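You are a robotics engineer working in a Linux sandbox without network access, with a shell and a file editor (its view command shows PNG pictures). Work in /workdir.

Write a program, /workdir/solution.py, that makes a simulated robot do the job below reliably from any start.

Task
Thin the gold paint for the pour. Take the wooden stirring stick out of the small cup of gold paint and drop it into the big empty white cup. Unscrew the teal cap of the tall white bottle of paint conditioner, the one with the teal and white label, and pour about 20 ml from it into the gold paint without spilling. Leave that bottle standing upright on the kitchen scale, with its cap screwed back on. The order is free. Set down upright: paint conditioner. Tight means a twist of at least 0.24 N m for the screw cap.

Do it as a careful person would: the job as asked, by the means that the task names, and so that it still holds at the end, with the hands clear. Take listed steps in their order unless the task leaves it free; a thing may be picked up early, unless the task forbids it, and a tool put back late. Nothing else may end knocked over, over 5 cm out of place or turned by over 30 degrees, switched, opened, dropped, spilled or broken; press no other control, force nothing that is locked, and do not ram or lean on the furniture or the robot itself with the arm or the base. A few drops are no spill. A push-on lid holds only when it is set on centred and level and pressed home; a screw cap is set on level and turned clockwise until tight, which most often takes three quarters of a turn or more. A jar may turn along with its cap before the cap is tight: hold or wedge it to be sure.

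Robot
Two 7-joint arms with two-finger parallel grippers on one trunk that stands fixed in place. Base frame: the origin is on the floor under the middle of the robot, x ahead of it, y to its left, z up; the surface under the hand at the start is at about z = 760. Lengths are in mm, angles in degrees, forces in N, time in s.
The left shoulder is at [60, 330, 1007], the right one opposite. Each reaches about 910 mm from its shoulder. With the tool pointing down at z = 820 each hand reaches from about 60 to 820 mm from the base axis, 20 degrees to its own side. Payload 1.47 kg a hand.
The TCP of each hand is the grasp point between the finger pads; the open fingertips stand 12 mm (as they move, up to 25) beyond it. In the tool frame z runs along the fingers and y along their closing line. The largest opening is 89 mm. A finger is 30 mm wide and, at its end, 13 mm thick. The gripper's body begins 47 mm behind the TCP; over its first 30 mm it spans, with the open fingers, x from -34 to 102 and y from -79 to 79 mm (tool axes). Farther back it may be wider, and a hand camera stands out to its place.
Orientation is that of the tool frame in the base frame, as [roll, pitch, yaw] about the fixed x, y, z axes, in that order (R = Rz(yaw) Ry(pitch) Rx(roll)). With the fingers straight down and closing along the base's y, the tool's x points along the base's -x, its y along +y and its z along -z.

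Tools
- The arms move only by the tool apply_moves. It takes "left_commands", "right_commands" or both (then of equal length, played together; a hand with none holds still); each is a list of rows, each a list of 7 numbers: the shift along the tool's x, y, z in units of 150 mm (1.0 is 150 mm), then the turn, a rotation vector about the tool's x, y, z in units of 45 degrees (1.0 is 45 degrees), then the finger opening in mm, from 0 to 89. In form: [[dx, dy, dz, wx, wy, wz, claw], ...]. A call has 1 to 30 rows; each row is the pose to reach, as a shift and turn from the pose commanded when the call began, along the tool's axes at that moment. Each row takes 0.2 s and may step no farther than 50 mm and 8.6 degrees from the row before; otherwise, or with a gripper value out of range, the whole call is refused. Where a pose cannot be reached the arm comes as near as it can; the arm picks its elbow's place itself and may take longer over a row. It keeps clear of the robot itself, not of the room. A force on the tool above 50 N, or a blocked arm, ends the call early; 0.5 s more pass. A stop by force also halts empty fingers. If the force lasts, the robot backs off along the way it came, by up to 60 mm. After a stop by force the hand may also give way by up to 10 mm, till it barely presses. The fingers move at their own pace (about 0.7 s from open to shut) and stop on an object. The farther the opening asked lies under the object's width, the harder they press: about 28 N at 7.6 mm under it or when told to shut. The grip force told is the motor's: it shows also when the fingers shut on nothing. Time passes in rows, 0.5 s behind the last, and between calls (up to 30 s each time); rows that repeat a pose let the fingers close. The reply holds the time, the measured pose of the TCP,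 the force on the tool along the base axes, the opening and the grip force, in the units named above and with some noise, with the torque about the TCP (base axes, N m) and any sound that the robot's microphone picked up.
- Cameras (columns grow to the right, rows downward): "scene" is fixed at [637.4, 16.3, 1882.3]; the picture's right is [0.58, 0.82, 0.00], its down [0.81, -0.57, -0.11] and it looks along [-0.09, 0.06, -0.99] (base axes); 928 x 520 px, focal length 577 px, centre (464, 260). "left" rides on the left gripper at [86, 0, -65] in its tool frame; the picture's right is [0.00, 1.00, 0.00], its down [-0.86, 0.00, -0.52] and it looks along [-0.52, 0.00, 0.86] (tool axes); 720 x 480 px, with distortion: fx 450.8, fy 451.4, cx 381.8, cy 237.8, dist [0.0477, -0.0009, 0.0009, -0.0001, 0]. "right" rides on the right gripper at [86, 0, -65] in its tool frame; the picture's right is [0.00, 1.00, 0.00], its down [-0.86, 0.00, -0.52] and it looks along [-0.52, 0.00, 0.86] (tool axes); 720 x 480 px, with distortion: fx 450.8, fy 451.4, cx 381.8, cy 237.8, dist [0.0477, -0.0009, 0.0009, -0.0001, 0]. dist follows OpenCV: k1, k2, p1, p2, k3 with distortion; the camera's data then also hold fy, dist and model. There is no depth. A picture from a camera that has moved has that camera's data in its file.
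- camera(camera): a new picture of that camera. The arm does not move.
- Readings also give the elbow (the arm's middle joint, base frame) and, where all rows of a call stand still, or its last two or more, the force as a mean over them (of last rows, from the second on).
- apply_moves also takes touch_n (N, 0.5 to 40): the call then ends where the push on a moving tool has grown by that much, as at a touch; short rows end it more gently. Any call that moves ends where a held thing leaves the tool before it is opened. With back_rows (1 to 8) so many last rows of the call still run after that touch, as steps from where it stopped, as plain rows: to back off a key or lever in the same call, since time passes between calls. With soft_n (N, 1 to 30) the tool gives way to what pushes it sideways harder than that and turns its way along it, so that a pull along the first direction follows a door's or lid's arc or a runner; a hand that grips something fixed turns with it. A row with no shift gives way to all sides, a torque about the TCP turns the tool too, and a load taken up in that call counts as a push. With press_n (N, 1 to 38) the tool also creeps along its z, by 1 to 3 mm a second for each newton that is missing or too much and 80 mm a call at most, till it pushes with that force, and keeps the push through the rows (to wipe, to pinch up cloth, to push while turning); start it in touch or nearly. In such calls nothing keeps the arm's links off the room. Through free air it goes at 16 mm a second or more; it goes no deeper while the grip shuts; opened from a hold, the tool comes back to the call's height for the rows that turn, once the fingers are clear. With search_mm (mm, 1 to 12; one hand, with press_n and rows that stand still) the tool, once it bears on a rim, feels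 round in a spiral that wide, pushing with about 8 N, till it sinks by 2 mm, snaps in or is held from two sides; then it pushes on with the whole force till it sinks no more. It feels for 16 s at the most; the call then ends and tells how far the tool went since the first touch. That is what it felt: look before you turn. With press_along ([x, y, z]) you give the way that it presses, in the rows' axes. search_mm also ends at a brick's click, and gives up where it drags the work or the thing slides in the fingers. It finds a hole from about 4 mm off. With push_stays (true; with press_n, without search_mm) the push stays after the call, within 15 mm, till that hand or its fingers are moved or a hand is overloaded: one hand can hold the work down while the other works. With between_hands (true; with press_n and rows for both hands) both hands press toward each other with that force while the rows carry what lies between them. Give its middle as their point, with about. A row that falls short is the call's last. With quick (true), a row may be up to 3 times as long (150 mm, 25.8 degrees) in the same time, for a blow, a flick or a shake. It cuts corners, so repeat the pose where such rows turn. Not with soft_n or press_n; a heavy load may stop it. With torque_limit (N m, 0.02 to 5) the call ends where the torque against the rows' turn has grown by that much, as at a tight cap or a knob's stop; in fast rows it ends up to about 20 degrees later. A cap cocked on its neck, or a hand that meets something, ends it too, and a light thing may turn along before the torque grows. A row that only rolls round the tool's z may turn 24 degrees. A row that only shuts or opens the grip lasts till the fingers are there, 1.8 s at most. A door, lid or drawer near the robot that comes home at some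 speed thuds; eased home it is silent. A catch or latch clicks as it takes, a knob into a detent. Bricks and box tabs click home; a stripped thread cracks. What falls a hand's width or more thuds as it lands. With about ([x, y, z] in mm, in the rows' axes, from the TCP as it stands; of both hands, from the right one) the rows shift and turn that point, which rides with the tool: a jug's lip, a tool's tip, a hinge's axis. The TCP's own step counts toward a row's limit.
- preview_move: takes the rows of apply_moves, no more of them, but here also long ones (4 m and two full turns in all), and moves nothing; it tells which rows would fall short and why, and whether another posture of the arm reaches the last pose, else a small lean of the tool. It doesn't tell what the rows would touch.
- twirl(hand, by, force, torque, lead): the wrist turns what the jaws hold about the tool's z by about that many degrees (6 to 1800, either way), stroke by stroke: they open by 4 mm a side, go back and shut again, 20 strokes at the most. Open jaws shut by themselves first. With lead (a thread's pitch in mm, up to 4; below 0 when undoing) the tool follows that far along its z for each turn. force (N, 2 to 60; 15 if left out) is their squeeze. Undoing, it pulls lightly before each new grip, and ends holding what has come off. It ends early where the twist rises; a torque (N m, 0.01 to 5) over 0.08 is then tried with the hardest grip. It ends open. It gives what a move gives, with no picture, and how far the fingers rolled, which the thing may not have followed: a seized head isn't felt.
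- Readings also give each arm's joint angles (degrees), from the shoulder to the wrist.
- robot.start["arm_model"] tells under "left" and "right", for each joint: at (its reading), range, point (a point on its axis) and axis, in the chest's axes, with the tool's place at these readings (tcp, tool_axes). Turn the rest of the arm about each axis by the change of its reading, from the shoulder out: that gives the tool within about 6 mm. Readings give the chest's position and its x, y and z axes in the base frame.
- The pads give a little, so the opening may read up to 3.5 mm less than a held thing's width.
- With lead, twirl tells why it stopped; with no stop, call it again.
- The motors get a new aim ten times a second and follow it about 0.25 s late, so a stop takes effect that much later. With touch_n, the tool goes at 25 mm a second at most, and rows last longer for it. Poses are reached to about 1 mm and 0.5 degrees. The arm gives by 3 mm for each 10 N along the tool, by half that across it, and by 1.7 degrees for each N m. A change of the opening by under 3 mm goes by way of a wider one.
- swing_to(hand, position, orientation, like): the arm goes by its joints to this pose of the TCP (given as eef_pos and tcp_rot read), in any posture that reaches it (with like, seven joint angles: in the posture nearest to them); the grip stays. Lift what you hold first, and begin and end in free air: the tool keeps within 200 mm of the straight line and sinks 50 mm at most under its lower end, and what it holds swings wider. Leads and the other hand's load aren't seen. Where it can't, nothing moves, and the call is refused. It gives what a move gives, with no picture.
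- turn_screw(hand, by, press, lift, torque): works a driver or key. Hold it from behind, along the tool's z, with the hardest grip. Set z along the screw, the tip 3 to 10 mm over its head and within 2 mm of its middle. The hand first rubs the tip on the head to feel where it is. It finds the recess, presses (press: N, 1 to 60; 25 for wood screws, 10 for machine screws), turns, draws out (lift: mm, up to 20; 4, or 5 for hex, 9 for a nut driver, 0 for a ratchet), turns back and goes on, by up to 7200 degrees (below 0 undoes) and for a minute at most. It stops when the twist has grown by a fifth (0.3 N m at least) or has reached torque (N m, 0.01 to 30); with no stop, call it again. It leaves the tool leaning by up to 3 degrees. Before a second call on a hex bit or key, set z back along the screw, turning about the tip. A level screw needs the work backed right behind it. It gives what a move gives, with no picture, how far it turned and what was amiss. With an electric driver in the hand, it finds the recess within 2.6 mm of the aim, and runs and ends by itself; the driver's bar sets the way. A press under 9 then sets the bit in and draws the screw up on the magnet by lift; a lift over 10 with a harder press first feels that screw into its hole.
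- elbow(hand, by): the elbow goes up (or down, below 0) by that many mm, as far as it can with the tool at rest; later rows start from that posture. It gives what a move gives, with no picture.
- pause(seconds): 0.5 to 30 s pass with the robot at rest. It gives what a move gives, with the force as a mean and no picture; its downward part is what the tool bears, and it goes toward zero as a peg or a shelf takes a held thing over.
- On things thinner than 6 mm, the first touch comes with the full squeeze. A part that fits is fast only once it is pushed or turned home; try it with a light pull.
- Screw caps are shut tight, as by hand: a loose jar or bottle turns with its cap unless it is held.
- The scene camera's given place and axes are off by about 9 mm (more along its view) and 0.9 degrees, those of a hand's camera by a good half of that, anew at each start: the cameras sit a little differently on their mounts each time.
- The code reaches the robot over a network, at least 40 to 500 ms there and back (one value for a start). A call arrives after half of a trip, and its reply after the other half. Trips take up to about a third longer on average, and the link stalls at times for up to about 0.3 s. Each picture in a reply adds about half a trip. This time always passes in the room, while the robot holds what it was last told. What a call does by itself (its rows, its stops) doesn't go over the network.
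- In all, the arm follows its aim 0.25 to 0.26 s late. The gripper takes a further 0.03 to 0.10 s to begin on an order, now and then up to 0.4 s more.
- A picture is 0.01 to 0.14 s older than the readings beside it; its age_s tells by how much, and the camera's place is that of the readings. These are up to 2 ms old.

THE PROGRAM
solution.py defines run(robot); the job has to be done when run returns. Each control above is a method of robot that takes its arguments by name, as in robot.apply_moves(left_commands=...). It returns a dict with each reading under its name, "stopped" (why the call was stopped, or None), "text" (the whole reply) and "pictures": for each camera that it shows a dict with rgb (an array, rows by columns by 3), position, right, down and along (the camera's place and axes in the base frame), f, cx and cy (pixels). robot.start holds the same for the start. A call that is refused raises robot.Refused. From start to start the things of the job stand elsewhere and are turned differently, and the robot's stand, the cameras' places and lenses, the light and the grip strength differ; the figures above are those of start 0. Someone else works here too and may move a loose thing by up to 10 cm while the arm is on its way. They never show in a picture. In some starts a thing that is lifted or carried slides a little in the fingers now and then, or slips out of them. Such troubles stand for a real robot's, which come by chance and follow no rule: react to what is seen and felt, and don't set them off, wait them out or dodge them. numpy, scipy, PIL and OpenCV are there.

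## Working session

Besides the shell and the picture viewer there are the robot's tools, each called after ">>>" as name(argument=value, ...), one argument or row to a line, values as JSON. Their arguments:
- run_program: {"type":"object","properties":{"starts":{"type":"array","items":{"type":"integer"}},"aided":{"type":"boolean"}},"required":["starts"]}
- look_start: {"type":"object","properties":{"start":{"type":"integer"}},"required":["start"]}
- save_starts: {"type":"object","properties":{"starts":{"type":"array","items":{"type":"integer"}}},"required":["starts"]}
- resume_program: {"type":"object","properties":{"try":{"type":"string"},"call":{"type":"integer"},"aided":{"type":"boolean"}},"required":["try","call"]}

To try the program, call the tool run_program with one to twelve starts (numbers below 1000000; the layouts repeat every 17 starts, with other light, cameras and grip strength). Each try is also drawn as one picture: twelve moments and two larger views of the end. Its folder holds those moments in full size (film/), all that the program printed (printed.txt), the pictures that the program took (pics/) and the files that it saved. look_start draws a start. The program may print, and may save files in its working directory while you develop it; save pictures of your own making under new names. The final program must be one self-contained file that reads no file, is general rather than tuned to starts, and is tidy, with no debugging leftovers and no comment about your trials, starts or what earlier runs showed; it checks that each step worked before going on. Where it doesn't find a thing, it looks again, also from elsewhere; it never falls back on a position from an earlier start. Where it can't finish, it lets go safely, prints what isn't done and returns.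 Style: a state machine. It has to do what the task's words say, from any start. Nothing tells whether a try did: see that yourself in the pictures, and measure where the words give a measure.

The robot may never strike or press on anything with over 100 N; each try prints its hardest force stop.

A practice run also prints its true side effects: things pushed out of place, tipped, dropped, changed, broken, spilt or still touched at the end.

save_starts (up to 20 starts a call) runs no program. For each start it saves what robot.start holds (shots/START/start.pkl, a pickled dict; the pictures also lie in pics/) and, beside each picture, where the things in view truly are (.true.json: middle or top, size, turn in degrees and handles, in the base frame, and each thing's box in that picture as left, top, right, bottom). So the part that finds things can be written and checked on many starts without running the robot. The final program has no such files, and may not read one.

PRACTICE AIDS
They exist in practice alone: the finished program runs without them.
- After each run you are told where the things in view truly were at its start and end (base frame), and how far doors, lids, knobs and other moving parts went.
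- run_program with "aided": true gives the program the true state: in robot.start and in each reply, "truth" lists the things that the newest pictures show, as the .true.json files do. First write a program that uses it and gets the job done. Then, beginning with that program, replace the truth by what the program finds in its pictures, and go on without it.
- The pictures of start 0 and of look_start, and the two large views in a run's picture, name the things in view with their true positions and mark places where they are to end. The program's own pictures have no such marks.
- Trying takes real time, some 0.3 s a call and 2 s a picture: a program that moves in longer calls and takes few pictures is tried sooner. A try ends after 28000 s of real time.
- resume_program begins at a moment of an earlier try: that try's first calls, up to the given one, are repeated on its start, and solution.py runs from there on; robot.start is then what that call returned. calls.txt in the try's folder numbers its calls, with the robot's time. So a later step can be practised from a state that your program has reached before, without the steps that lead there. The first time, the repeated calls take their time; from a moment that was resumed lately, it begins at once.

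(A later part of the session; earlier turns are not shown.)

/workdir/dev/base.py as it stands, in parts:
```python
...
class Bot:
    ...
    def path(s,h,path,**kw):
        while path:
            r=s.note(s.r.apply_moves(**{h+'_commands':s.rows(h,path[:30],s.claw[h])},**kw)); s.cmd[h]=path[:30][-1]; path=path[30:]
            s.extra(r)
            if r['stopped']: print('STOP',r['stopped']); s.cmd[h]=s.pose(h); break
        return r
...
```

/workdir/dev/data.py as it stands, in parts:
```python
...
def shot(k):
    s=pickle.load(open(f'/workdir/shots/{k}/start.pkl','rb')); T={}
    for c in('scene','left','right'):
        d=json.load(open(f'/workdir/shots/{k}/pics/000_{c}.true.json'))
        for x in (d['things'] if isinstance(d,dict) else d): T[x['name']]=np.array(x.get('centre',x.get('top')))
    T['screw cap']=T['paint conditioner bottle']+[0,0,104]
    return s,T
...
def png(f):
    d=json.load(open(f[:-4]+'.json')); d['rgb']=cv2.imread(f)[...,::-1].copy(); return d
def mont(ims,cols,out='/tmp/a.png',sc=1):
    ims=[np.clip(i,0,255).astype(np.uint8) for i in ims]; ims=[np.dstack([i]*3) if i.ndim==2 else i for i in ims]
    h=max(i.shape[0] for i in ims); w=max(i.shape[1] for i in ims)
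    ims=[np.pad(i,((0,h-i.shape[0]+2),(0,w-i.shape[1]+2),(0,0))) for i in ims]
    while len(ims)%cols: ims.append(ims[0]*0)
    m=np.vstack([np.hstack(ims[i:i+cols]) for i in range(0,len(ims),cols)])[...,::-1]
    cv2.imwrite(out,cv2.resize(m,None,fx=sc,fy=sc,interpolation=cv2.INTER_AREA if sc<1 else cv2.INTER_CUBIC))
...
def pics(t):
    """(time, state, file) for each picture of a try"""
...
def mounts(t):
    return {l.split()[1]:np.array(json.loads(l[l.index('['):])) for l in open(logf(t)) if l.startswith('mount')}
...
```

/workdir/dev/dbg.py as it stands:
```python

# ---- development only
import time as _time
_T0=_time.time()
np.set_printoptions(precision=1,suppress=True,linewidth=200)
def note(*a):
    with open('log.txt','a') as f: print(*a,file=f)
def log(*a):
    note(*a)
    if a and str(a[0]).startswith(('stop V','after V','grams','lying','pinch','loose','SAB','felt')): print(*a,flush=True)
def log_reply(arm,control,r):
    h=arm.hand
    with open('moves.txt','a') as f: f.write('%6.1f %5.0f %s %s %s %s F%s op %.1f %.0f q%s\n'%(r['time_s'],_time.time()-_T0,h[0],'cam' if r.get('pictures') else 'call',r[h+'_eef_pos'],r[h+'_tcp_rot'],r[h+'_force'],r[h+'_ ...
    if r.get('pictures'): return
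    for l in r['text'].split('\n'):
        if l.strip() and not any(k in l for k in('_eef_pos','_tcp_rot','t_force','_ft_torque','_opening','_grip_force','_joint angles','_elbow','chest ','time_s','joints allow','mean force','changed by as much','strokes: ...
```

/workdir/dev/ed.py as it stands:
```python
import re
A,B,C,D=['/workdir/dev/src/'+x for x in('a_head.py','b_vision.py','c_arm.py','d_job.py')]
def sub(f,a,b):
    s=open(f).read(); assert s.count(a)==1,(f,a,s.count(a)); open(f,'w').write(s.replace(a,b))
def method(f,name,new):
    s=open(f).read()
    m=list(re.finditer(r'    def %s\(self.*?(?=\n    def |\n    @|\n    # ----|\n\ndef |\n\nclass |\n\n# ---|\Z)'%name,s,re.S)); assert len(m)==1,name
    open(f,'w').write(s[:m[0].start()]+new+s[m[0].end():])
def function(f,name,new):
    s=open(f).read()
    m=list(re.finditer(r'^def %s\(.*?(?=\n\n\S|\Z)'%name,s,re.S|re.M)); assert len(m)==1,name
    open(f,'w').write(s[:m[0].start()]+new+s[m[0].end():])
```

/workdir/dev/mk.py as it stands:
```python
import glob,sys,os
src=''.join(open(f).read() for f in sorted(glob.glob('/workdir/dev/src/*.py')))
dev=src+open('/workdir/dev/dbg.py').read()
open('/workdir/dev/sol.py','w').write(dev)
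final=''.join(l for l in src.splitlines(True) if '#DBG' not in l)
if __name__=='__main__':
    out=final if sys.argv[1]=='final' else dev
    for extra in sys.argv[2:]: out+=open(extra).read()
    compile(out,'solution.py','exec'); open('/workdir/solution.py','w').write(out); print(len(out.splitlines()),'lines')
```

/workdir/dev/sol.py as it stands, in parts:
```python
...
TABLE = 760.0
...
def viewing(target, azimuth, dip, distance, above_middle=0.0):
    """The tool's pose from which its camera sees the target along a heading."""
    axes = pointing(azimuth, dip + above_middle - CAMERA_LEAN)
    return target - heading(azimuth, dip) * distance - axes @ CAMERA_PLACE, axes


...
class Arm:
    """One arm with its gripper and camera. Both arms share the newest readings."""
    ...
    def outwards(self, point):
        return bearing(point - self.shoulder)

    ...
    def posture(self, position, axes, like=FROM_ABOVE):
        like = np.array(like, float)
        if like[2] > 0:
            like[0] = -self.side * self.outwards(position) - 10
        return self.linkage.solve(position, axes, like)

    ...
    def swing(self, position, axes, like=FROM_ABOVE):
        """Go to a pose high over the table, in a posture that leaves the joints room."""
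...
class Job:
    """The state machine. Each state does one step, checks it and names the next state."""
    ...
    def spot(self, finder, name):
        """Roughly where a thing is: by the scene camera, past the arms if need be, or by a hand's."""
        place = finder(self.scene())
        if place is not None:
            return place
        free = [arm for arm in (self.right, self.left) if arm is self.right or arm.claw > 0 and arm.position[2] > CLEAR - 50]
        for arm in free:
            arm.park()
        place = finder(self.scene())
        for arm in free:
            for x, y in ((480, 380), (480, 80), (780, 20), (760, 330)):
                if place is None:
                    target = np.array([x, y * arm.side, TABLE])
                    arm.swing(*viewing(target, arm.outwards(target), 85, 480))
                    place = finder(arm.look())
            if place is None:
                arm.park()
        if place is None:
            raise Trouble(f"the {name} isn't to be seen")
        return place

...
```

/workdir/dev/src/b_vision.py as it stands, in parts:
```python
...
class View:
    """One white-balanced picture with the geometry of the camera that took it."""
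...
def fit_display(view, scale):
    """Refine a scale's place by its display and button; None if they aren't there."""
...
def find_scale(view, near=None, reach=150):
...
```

```bash
cd /workdir/dev; cat > t47.py <<'E'
from data import *
t='026_start315'
P=pics(t); S=[f for tm,s,f in P if f.endswith('scene.png')]
mont([png(S[0])['rgb'],png(S[1])['rgb']],2)
print([(round(tm),s,os.path.basename(f)) for tm,s,f in P if s in('drop_stick','take_bottle')])
E
python3 t47.py; cat ../runs/026_start315/printed.txt
```

```text
[(70, 'drop_stick', '054_scene.png'), (74, 'drop_stick', '057_right.png'), (79, 'drop_stick', '061_right.png'), (91, 'drop_stick', '068_right.png'), (92, 'take_bottle', '070_scene.png'), (98, 'take_bottle', '074_scene.png'), (104, 'take_bottle', '078_right.png'), (110, 'take_bottle', '082_right.png'), (118, 'take_bottle', '086_right.png'), (123, 'take_bottle', '089_right.png'), (133, 'take_bottle', '094_left.png'), (139, 'take_bottle', '098_left.png'), (147, 'take_bottle', '103_right.png'), (151, 'take_bottle', '106_scene.png'), (154, 'take_bottle', '108_scene.png'), (159, 'take_bottle', '111_left.png'), (163, 'take_bottle', '114_left.png')]
grams [624, 624]
after V 16.7
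grams [606, 606]
grams [610, 610]
Done, with 18 ml poured.
```

View /tmp/a.png

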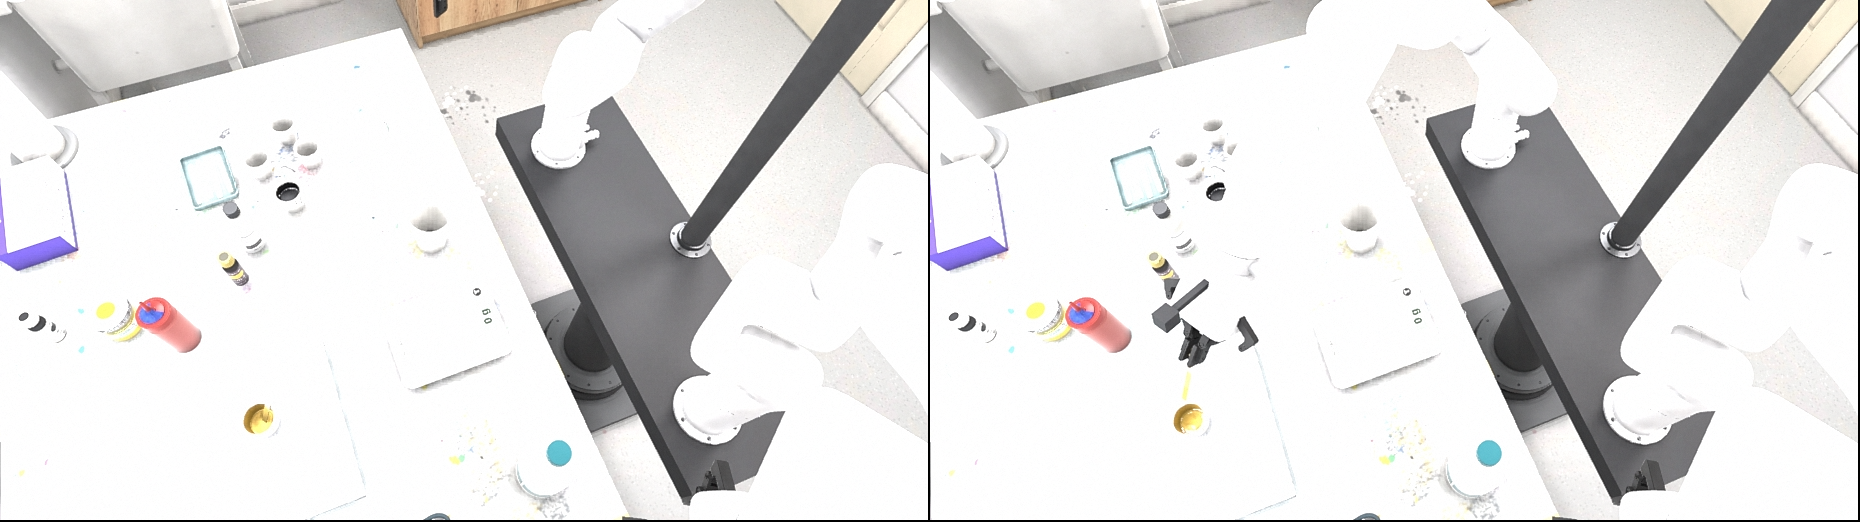

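```bash
cd /workdir/dev; cat > t48.py <<'E'
from data import *
import mk; from sol import *
R={'left':[],'right':[],'scene':[]}
for d in sorted(glob.glob('/workdir/runs/0[12]*')):
    for c in R:
        f=sorted(glob.glob(d+'/pics/*_%s.png'%c))
        if len(f)>1: 
            g=cv2.imread(f[1]).min(2); R[c].append((np.median(g),round((g>250).mean(),2),os.path.basename(d)))
for c in R: s=sorted(R[c]); print(c,len(s),s[:3],s[-5:])
t='026_start315'; M=mounts(t); ims=[]
for n in('078_right','082_right','086_right','089_right','094_left','098_left'):
    v=View(png(f'/workdir/runs/{t}/pics/{n}.png'),M[n[4:]]); r=find_scale(v); print(n,r,np.round(find_scale.m,2),fit_display.score); ims.append(cv2.resize(v.rgb,(420,280)))
mont(ims,3)
E
python3 t48.py
```

```text
left 71 [(np.float64(140.0), np.float64(0.0), '026_start320'), (np.float64(147.0), np.float64(0.0), '019_start104'), (np.float64(153.0), np.float64(0.0), '028_start337')] [(np.float64(197.0), np.float64(0.03), '019_start200'), (np.float64(198.0), np.float64(0.0), '028_start338'), (np.float64(206.0), np.float64(0.02), '022_start306'), (np.float64(206.0), np.float64(0.04), '021_start100'), (np.float64(212.0), np.float64(0.1), '022_start304')]
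right 75 [(np.float64(145.0), np.float64(0.0), '019_start105'), (np.float64(146.0), np.float64(0.0), '020_start102'), (np.float64(147.0), np.float64(0.0), '019_start0')] [(np.float64(194.0), np.float64(0.0), '019_start108'), (np.float64(194.0), np.float64(0.0), '026_start316'), (np.float64(197.0), np.float64(0.02), '022_start301'), (np.float64(205.0), np.float64(0.02), '019_start201'), (np.float64(216.0), np.float64(0.05), '027_start330')]
scene 71 [(np.float64(127.0), np.float64(0.0), '028_start337'), (np.float64(133.0), np.float64(0.0), '022_start308'), (np.float64(135.0), np.float64(0.0), '021_start113')] [(np.float64(178.0), np.float64(0.0), '026_start313'), (np.float64(181.0), np.float64(0.05), '028_start338'), (np.float64(194.0), np.float64(0.02), '027_start328'), (np.float64(194.0), np.float64(0.02), '028_start328'), (np.float64(253.0), np.float64(0.6), '026_start315')]
078_right None [0.6 0.5 0.5 0.5 0.5 0.5] 0.23838591575622559
082_right None [0.6 0.6 0.5 0.5 0.5 0.5] 0.41994810104370117
086_right None [0.6 0.6 0.6 0.6 0.6 0.6] 0.10181191563606262
089_right None [0.6 0.6 0.6 0.6 0.6 0.6] 0.05794360488653183
094_left None [0.6 0.6 0.5 0.5 0.5 0.5] 0.3676801025867462
098_left [384.3  19.4  -0. ] [0.9 0.7 0.6 0.6 0.5 0.5] 0.9546790719032288
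```

View /tmp/a.png

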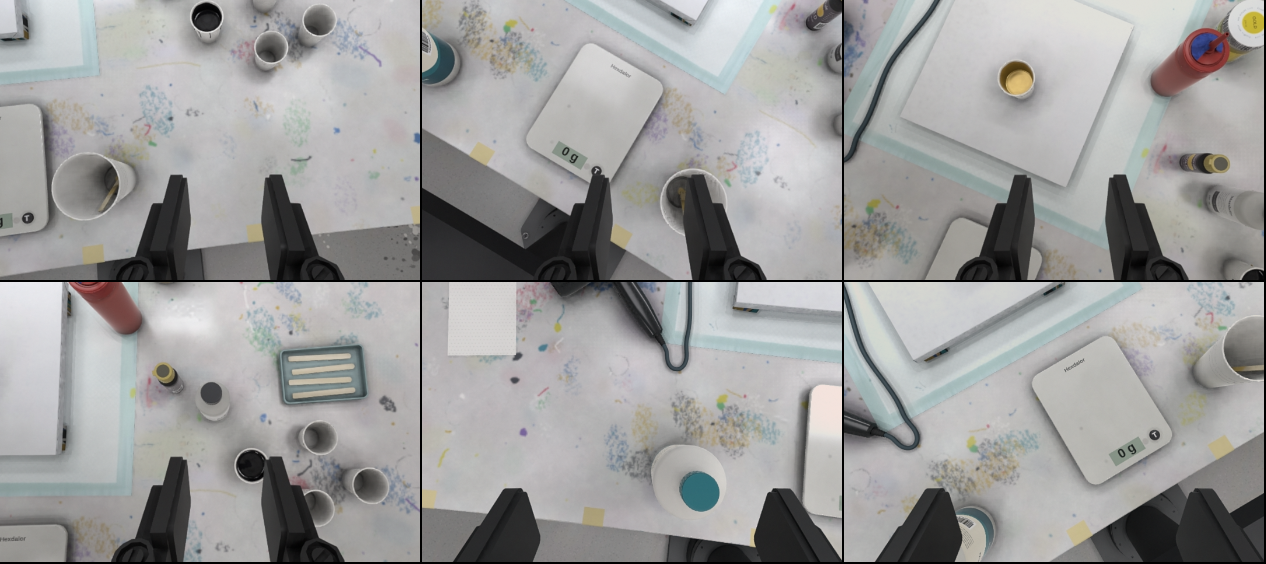

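```bash
cd /workdir/dev; cat > p5.py <<'E'
from ed import *
sub(D,"for x, y in ((480, 380), (480, 80), (780, 20), (760, 330)):","for x, y in ((460, 380), (420, 40), (520, 200), (780, 20), (760, 330)):")
sub(D,"arm.swing(*viewing(target, arm.outwards(target), 85, 480))","arm.swing(*viewing(target, arm.outwards(target), 85, 480, 4))")
E
python3 p5.py; cat > t49.py <<'E'
from data import *
import mk; from sol import *
class Rb: pass
rb=Rb(); rb.start=shot(0)[0]
for h in('right','left'):
    arm=Arm(rb,h,dict(rb.start))
    for x,y in ((460, 380), (420, 40), (520, 200), (780, 20), (760, 330)):
        t=np.array([x,y*arm.side,TABLE]); p,a=viewing(t,arm.outwards(t),85,480,4); print(h,x,y,p,arm.posture(p,a))
E
python3 t49.py; cat > x_blind.py <<'E'

def run(robot):
    """Practice only: a washed-out scene camera, so that everything but the bottle's recheck is found by the hands."""
    real=Job.scene
    def scene(self):
        v=real(self); v.rgb[:]=190; v.grey[:]=190; return v
    Job.scene=scene
    with warnings.catch_warnings():
        warnings.simplefilter("ignore")
        Job(robot).run()
E
python3 mk.py dev x_blind.py
```

```text
right 460 380 [ 380.5 -370.1 1137.4] [-20.1 -56.2   7.5 143.2  11.4  61.   -9.8]
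right 420 40 [ 357.6  -90.3 1137.4] [ 25.2 -43.7   9.4 137.5  11.3  54.   -9. ]
right 520 200 [ 442.9 -221.8 1137.4] [  2.  -40.4   9.9 135.6  11.   52.5  -8.6]
right 780 20 [ 706.4  -51.7 1137.4] [14.2 22.8 12.4 72.3 -6.6 53.3  3.4]
right 760 330 [ 679.9 -330.  1137.4] [-13.    4.2  13.6  96.9  -1.5  46.9   1. ]
left 460 380 [ 380.5  370.  1137.4] [-20.1 -56.2   7.5 143.2  11.4  61.   -9.8]
left 420 40 [ 357.6   90.3 1137.4] [ 25.2 -43.7   9.4 137.5  11.3  54.   -9. ]
left 520 200 [ 442.9  221.8 1137.4] [  2.  -40.4   9.8 135.7  11.   52.5  -8.6]
left 780 20 [ 706.4   51.7 1137.4] [14.1 22.8 12.4 72.3 -6.6 53.3  3.4]
left 760 330 [ 679.9  330.  1137.4] [-13.    4.2  13.6  96.9  -1.5  46.9   1. ]
1585 lines
```

>>> run_program(
  starts=[343,346,349,352,354,355],
)

```text
start 343: the program ran to its end; ended at 487 s after 306 calls; force stops 0; side effects: none; picture: runs/029_start343/film.png
truly, at the start (base frame, mm): gold stirring stick middle [760.0, 22.0, 852.0], turned -145.0 degrees; big cup middle [501.0, -423.0, 819.0], turned -117.0 degrees; paint conditioner bottle middle [412.0, 171.0, 869.0], turned 154.0 degrees; gold paint cup middle [774.0, 32.0, 829.0], turned -90.0 degrees; kitchen scale pan top [438.0, -30.0, 778.0], turned -90.0 degrees; screw cap middle [412.0, 171.0, 973.0], turned 154.0 degrees; kitchen scale tare button middle [334.0, -85.0, 779.0], slid to -0.0 (shut 0.0, open 2.0); kitchen scale middle [420.0, -30.0, 769.0], turned -90.0 degrees
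truly, at the end (base frame, mm): big cup middle [501.0, -423.0, 819.0], turned -117.0 degrees; paint conditioner bottle middle [439.0, -29.0, 887.0], turned -175.0 degrees; gold paint cup middle [774.0, 32.0, 829.0], turned -90.0 degrees; screw cap middle [439.0, -29.0, 991.0], turned -176.0 degrees; kitchen scale tare button middle [334.0, -85.0, 779.0], slid to -0.0 (shut 0.0, open 2.0); kitchen scale middle [420.0, -30.0, 769.0], turned -90.0 degrees
truly, parts that move: kitchen scale tare button slides from 0 (shut) to 2 (open) mm: -0 at the start, -0 to -0 on the way, -0 at the end; gold paint flip lid turns from 0 (shut) to 150 (open) degrees: -0 at the start, -0 to -0 on the way, -0 at the end; hair dryer switch slides from 0 (shut) to 20 (open) mm: -0 at the start, -0 to -0 on the way, -0 at the end
grams [624, 624]
after V 18.2
grams [604, 604]
felt in [ 0.2 -0.2  0.2]
grams [608, 608]
Done, with 20 ml poured.

start 346: the program ran to its end; ended at 498 s after 317 calls; force stops 0; side effects: none; picture: runs/029_start346/film.png
truly, at the start (base frame, mm): gold stirring stick middle [810.0, 22.0, 852.0], turned -145.0 degrees; big cup middle [566.0, -343.0, 819.0], turned 62.0 degrees; paint conditioner bottle middle [339.0, 163.0, 869.0], turned 123.0 degrees; gold paint cup middle [824.0, 32.0, 829.0], turned -90.0 degrees; kitchen scale pan top [488.0, -30.0, 778.0], turned -90.0 degrees; screw cap middle [339.0, 163.0, 973.0], turned 123.0 degrees; kitchen scale middle [470.0, -30.0, 769.0], turned -90.0 degrees; kitchen scale tare button middle [384.0, -85.0, 779.0], slid to -0.0 (shut 0.0, open 2.0)
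truly, at the end (base frame, mm): gold stirring stick middle [584.0, -346.0, 818.0], turned -3.0 degrees; big cup middle [566.0, -343.0, 819.0], turned 62.0 degrees; paint conditioner bottle middle [490.0, -30.0, 887.0], turned 157.0 degrees; gold paint cup middle [824.0, 32.0, 829.0], turned -90.0 degrees; screw cap middle [490.0, -30.0, 991.0], turned 155.0 degrees; kitchen scale tare button middle [384.0, -85.0, 779.0], slid to -0.0 (shut 0.0, open 2.0); kitchen scale middle [470.0, -30.0, 769.0], turned -90.0 degrees
truly, parts that move: kitchen scale tare button slides from 0 (shut) to 2 (open) mm: -0 at the start, -0 to -0 on the way, -0 at the end; gold paint flip lid turns from 0 (shut) to 150 (open) degrees: -0 at the start, -0 to -0 on the way, -0 at the end; hair dryer switch slides from 0 (shut) to 20 (open) mm: -0 at the start, -0 to -0 on the way, -0 at the end
grams [624, 624]
after V 19.7
grams [603, 603]
felt in [0.6 0.1 0.2]
grams [607, 607]
Done, with 21 ml poured.

start 349: the program ran to its end; ended at 457 s after 301 calls; force stops 0; side effects: none; picture: runs/029_start349/film.png
truly, at the start (base frame, mm): gold stirring stick middle [810.0, 72.0, 852.0], turned -145.0 degrees; big cup middle [428.0, -185.0, 819.0], turned 82.0 degrees; paint conditioner bottle middle [403.0, 320.0, 869.0], turned -78.0 degrees; gold paint cup middle [824.0, 82.0, 829.0], turned -90.0 degrees; kitchen scale pan top [488.0, 20.0, 778.0], turned -90.0 degrees; screw cap middle [403.0, 320.0, 973.0], turned -78.0 degrees; kitchen scale tare button middle [384.0, -35.0, 779.0], slid to -0.0 (shut 0.0, open 2.0); kitchen scale middle [470.0, 20.0, 769.0], turned -90.0 degrees
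truly, at the end (base frame, mm): big cup middle [428.0, -185.0, 819.0], turned 82.0 degrees; paint conditioner bottle middle [487.0, 23.0, 887.0], turned -69.0 degrees; gold paint cup middle [824.0, 82.0, 829.0], turned -90.0 degrees; screw cap middle [487.0, 23.0, 991.0], turned -69.0 degrees; kitchen scale tare button middle [384.0, -35.0, 779.0], slid to -0.0 (shut 0.0, open 2.0); kitchen scale middle [470.0, 20.0, 769.0], turned -90.0 degrees
truly, parts that move: kitchen scale tare button slides from 0 (shut) to 2 (open) mm: -0 at the start, -0 to -0 on the way, -0 at the end; gold paint flip lid turns from 0 (shut) to 150 (open) degrees: -0 at the start, -0 to -0 on the way, -0 at the end; hair dryer switch slides from 0 (shut) to 20 (open) mm: -0 at the start, -0 to -0 on the way, -0 at the end
grams [625, 625]
after V 17.5
grams [605, 605]
felt in [ 0.1 -1.1  0.4]
grams [609, 609]
Done, with 20 ml poured.

start 352: the program ran to its end; ended at 532 s after 317 calls; force stops 0; side effects: none; picture: runs/029_start352/film.png
truly, at the start (base frame, mm): gold stirring stick middle [860.0, 23.0, 852.0], turned -145.0 degrees; big cup middle [484.0, -251.0, 819.0], turned -134.0 degrees; paint conditioner bottle middle [545.0, 171.0, 869.0], turned 127.0 degrees; gold paint cup middle [874.0, 32.0, 829.0], turned -90.0 degrees; kitchen scale pan top [538.0, -30.0, 778.0], turned -90.0 degrees; screw cap middle [545.0, 171.0, 973.0], turned 127.0 degrees; kitchen scale tare button middle [434.0, -85.0, 779.0], slid to -0.0 (shut 0.0, open 2.0); kitchen scale middle [520.0, -30.0, 769.0], turned -90.0 degrees
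truly, at the end (base frame, mm): gold stirring stick middle [501.0, -249.0, 817.0], turned 11.0 degrees; big cup middle [484.0, -251.0, 819.0], turned -134.0 degrees; paint conditioner bottle middle [535.0, -27.0, 887.0], turned 158.0 degrees; gold paint cup middle [874.0, 32.0, 829.0], turned -90.0 degrees; screw cap middle [535.0, -27.0, 991.0], turned 150.0 degrees; kitchen scale tare button middle [434.0, -85.0, 779.0], slid to -0.0 (shut 0.0, open 2.0); kitchen scale middle [520.0, -30.0, 769.0], turned -90.0 degrees
truly, parts that move: kitchen scale tare button slides from 0 (shut) to 2 (open) mm: -0 at the start, -0 to -0 on the way, -0 at the end; gold paint flip lid turns from 0 (shut) to 150 (open) degrees: -0 at the start, -0 to -0 on the way, -0 at the end; hair dryer switch slides from 0 (shut) to 20 (open) mm: -0 at the start, -0 to -0 on the way, -0 at the end
set_on_scale: the bottle slipped out of the fingers
grams [624, 624]
after V 18.2
grams [604, 604]
grams [608, 608]
Done, with 20 ml poured.

start 354: the program ran to its end; ended at 475 s after 301 calls; force stops 0; side effects: none; picture: runs/029_start354/film.png
truly, at the start (base frame, mm): gold stirring stick middle [860.0, 72.0, 852.0], turned -145.0 degrees; big cup middle [590.0, -133.0, 819.0], turned -103.0 degrees; paint conditioner bottle middle [443.0, 420.0, 869.0], turned -79.0 degrees; gold paint cup middle [874.0, 82.0, 829.0], turned -90.0 degrees; kitchen scale pan top [538.0, 20.0, 778.0], turned -90.0 degrees; screw cap middle [443.0, 420.0, 973.0], turned -79.0 degrees; small cup middle [665.0, -475.0, 789.0], turned -90.0 degrees; small cup middle [700.0, -560.0, 789.0], turned -90.0 degrees
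truly, at the end (base frame, mm): big cup middle [590.0, -133.0, 819.0], turned -103.0 degrees; paint conditioner bottle middle [539.0, 21.0, 887.0], turned -82.0 degrees; gold paint cup middle [874.0, 82.0, 829.0], turned -90.0 degrees; screw cap middle [539.0, 21.0, 991.0], turned -84.0 degrees; kitchen scale tare button middle [434.0, -35.0, 779.0], slid to -0.0 (shut 0.0, open 2.0); kitchen scale middle [520.0, 20.0, 769.0], turned -90.0 degrees
truly, parts that move: kitchen scale tare button slides from 0 (shut) to 2 (open) mm: -0 at the start, -0 to -0 on the way, -0 at the end; gold paint flip lid turns from 0 (shut) to 150 (open) degrees: -0 at the start, -0 to -0 on the way, -0 at the end; hair dryer switch slides from 0 (shut) to 20 (open) mm: -0 at the start, -0 to -0 on the way, -0 at the end
grams [624, 624]
after V 17.7
grams [605, 605]
grams [609, 609]
Done, with 19 ml poured.

start 355: the program ran to its end; ended at 470 s after 311 calls; force stops 0; side effects: none; picture: runs/029_start355/film.png
truly, at the start (base frame, mm): gold stirring stick middle [860.0, 72.0, 852.0], turned -145.0 degrees; big cup middle [502.0, -198.0, 819.0], turned 81.0 degrees; paint conditioner bottle middle [403.0, 189.0, 869.0], turned 26.0 degrees; gold paint cup middle [874.0, 82.0, 829.0], turned -90.0 degrees; kitchen scale pan top [538.0, 20.0, 778.0], turned -90.0 degrees; screw cap middle [403.0, 189.0, 973.0], turned 26.0 degrees; kitchen scale tare button middle [434.0, -35.0, 779.0], slid to -0.0 (shut 0.0, open 2.0); kitchen scale middle [520.0, 20.0, 769.0], turned -90.0 degrees
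truly, at the end (base frame, mm): gold stirring stick middle [497.0, -180.0, 819.0], turned 101.0 degrees; big cup middle [502.0, -198.0, 819.0], turned 81.0 degrees; paint conditioner bottle middle [538.0, 19.0, 887.0], turned 57.0 degrees; gold paint cup middle [874.0, 82.0, 829.0], turned -90.0 degrees; screw cap middle [538.0, 19.0, 991.0], turned 58.0 degrees; kitchen scale tare button middle [434.0, -35.0, 779.0], slid to -0.0 (shut 0.0, open 2.0); kitchen scale middle [520.0, 20.0, 769.0], turned -90.0 degrees
truly, parts that move: kitchen scale tare button slides from 0 (shut) to 2 (open) mm: -0 at the start, -0 to -0 on the way, -0 at the end; gold paint flip lid turns from 0 (shut) to 150 (open) degrees: -0 at the start, -0 to -0 on the way, -0 at the end; hair dryer switch slides from 0 (shut) to 20 (open) mm: -0 at the start, -0 to -0 on the way, -0 at the end
grams [624, 624]
after V 17.5
grams [605, 605]
grams [609, 609]
Done, with 19 ml poured.
```

```bash
cd /workdir/dev; python3 mk.py final; python3 lint.py; cp -r src src_v6; grep -n "DBG\|log(\|note(\|open(['\"]\|truth\|STALE\|import " ../solution.py; grep -n "#" ../solution.py | grep -v '[|]' | cut -c1-170; md5sum ../solution.py
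```

```text
1519 lines
undefined set()
unused defs {'recover_bottle', 'recover_stick', 'recover_cap'}
unused names {'_'}
unused attrs set()
unknown attrs set()
longest line 129
5:import warnings
6:from collections import Counter
8:import cv2
9:import numpy as np
10:from scipy.optimize import least_squares, minimize
11:from scipy.spatial.transform import Rotation
524:    light = np.log(cv2.GaussianBlur(view.sample(wall, view.rgb)[..., :2].sum(2), (0, 0), 2) + 10)
13:# The work place and the things in it.
29:# ---------------------------------------------------------------- geometry
79:# ---------------------------------------------------------------- pictures
204:# ---------------------------------------------------------------- finding things
358:    plan[::2, ::2] += 4  # blank parts of the plan would match anything
400:    glyphs = [cv2.resize(np.float32([[-" .+#".index(mark) for mark in row[digit]] for row in rows]), None, fx=4, fy=4)
567:# ---------------------------------------------------------------- the arms
571:CLEAR = TABLE + 320  # a tool at this height passes over everything
825:# ---------------------------------------------------------------- the job
827:WANTED = 20.0  # ml, and about as many grams
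828:MENISCUS = 2.1  # ml that the paint's edge doesn't show
829:SIP = (0.75, 1.5, 1.5, 1.5, 0.75, 0.0)  # degrees of tilt, a row each
830:LIP_AHEAD = 9.0  # of the cup's middle, as the last drops of a sip cling back under the neck
831:GRIP_HEIGHT = 128.0  # of the left hand over the bottle's foot
832:GRIP_DEPTH = 1.5  # of the left TCP beyond the bottle's axis
833:HANG = GRIP_HEIGHT + 38  # room under the left hand for the bottle, should it slide down
835:PAN_AHEAD = 104.0  # from the display's middle to the pan's
836:TIGHT = 0.4  # N m
849:        self.mouth = np.array([GRIP_HEIGHT + 5 - MOUTH_HEIGHT, 0.0, 0.0])  # in the tool's axes, until it is seen
876:        self.stick_foot = None  # in the right tool's axes
877:        self.level = 0.0  # of the paint before any pouring: the highest seen, as glare only makes it look lower
881:        self.tilt = 80.3  # of the bottle between sips, when nothing runs
884:        self.found = self.stood = self.fallen = None  # poses of the left hand at the bottle
908:    # ------------------------------------------------------------ looking for things
964:    # ------------------------------------------------------------ the stick
1112:    # ------------------------------------------------------------ the bottle
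1218:    # ------------------------------------------------------------ the cap
1377:    # ------------------------------------------------------------ the pour
1476:    # ------------------------------------------------------------ the end
24b37e12e5a9235b39b9839d977ef521  ../solution.py
```

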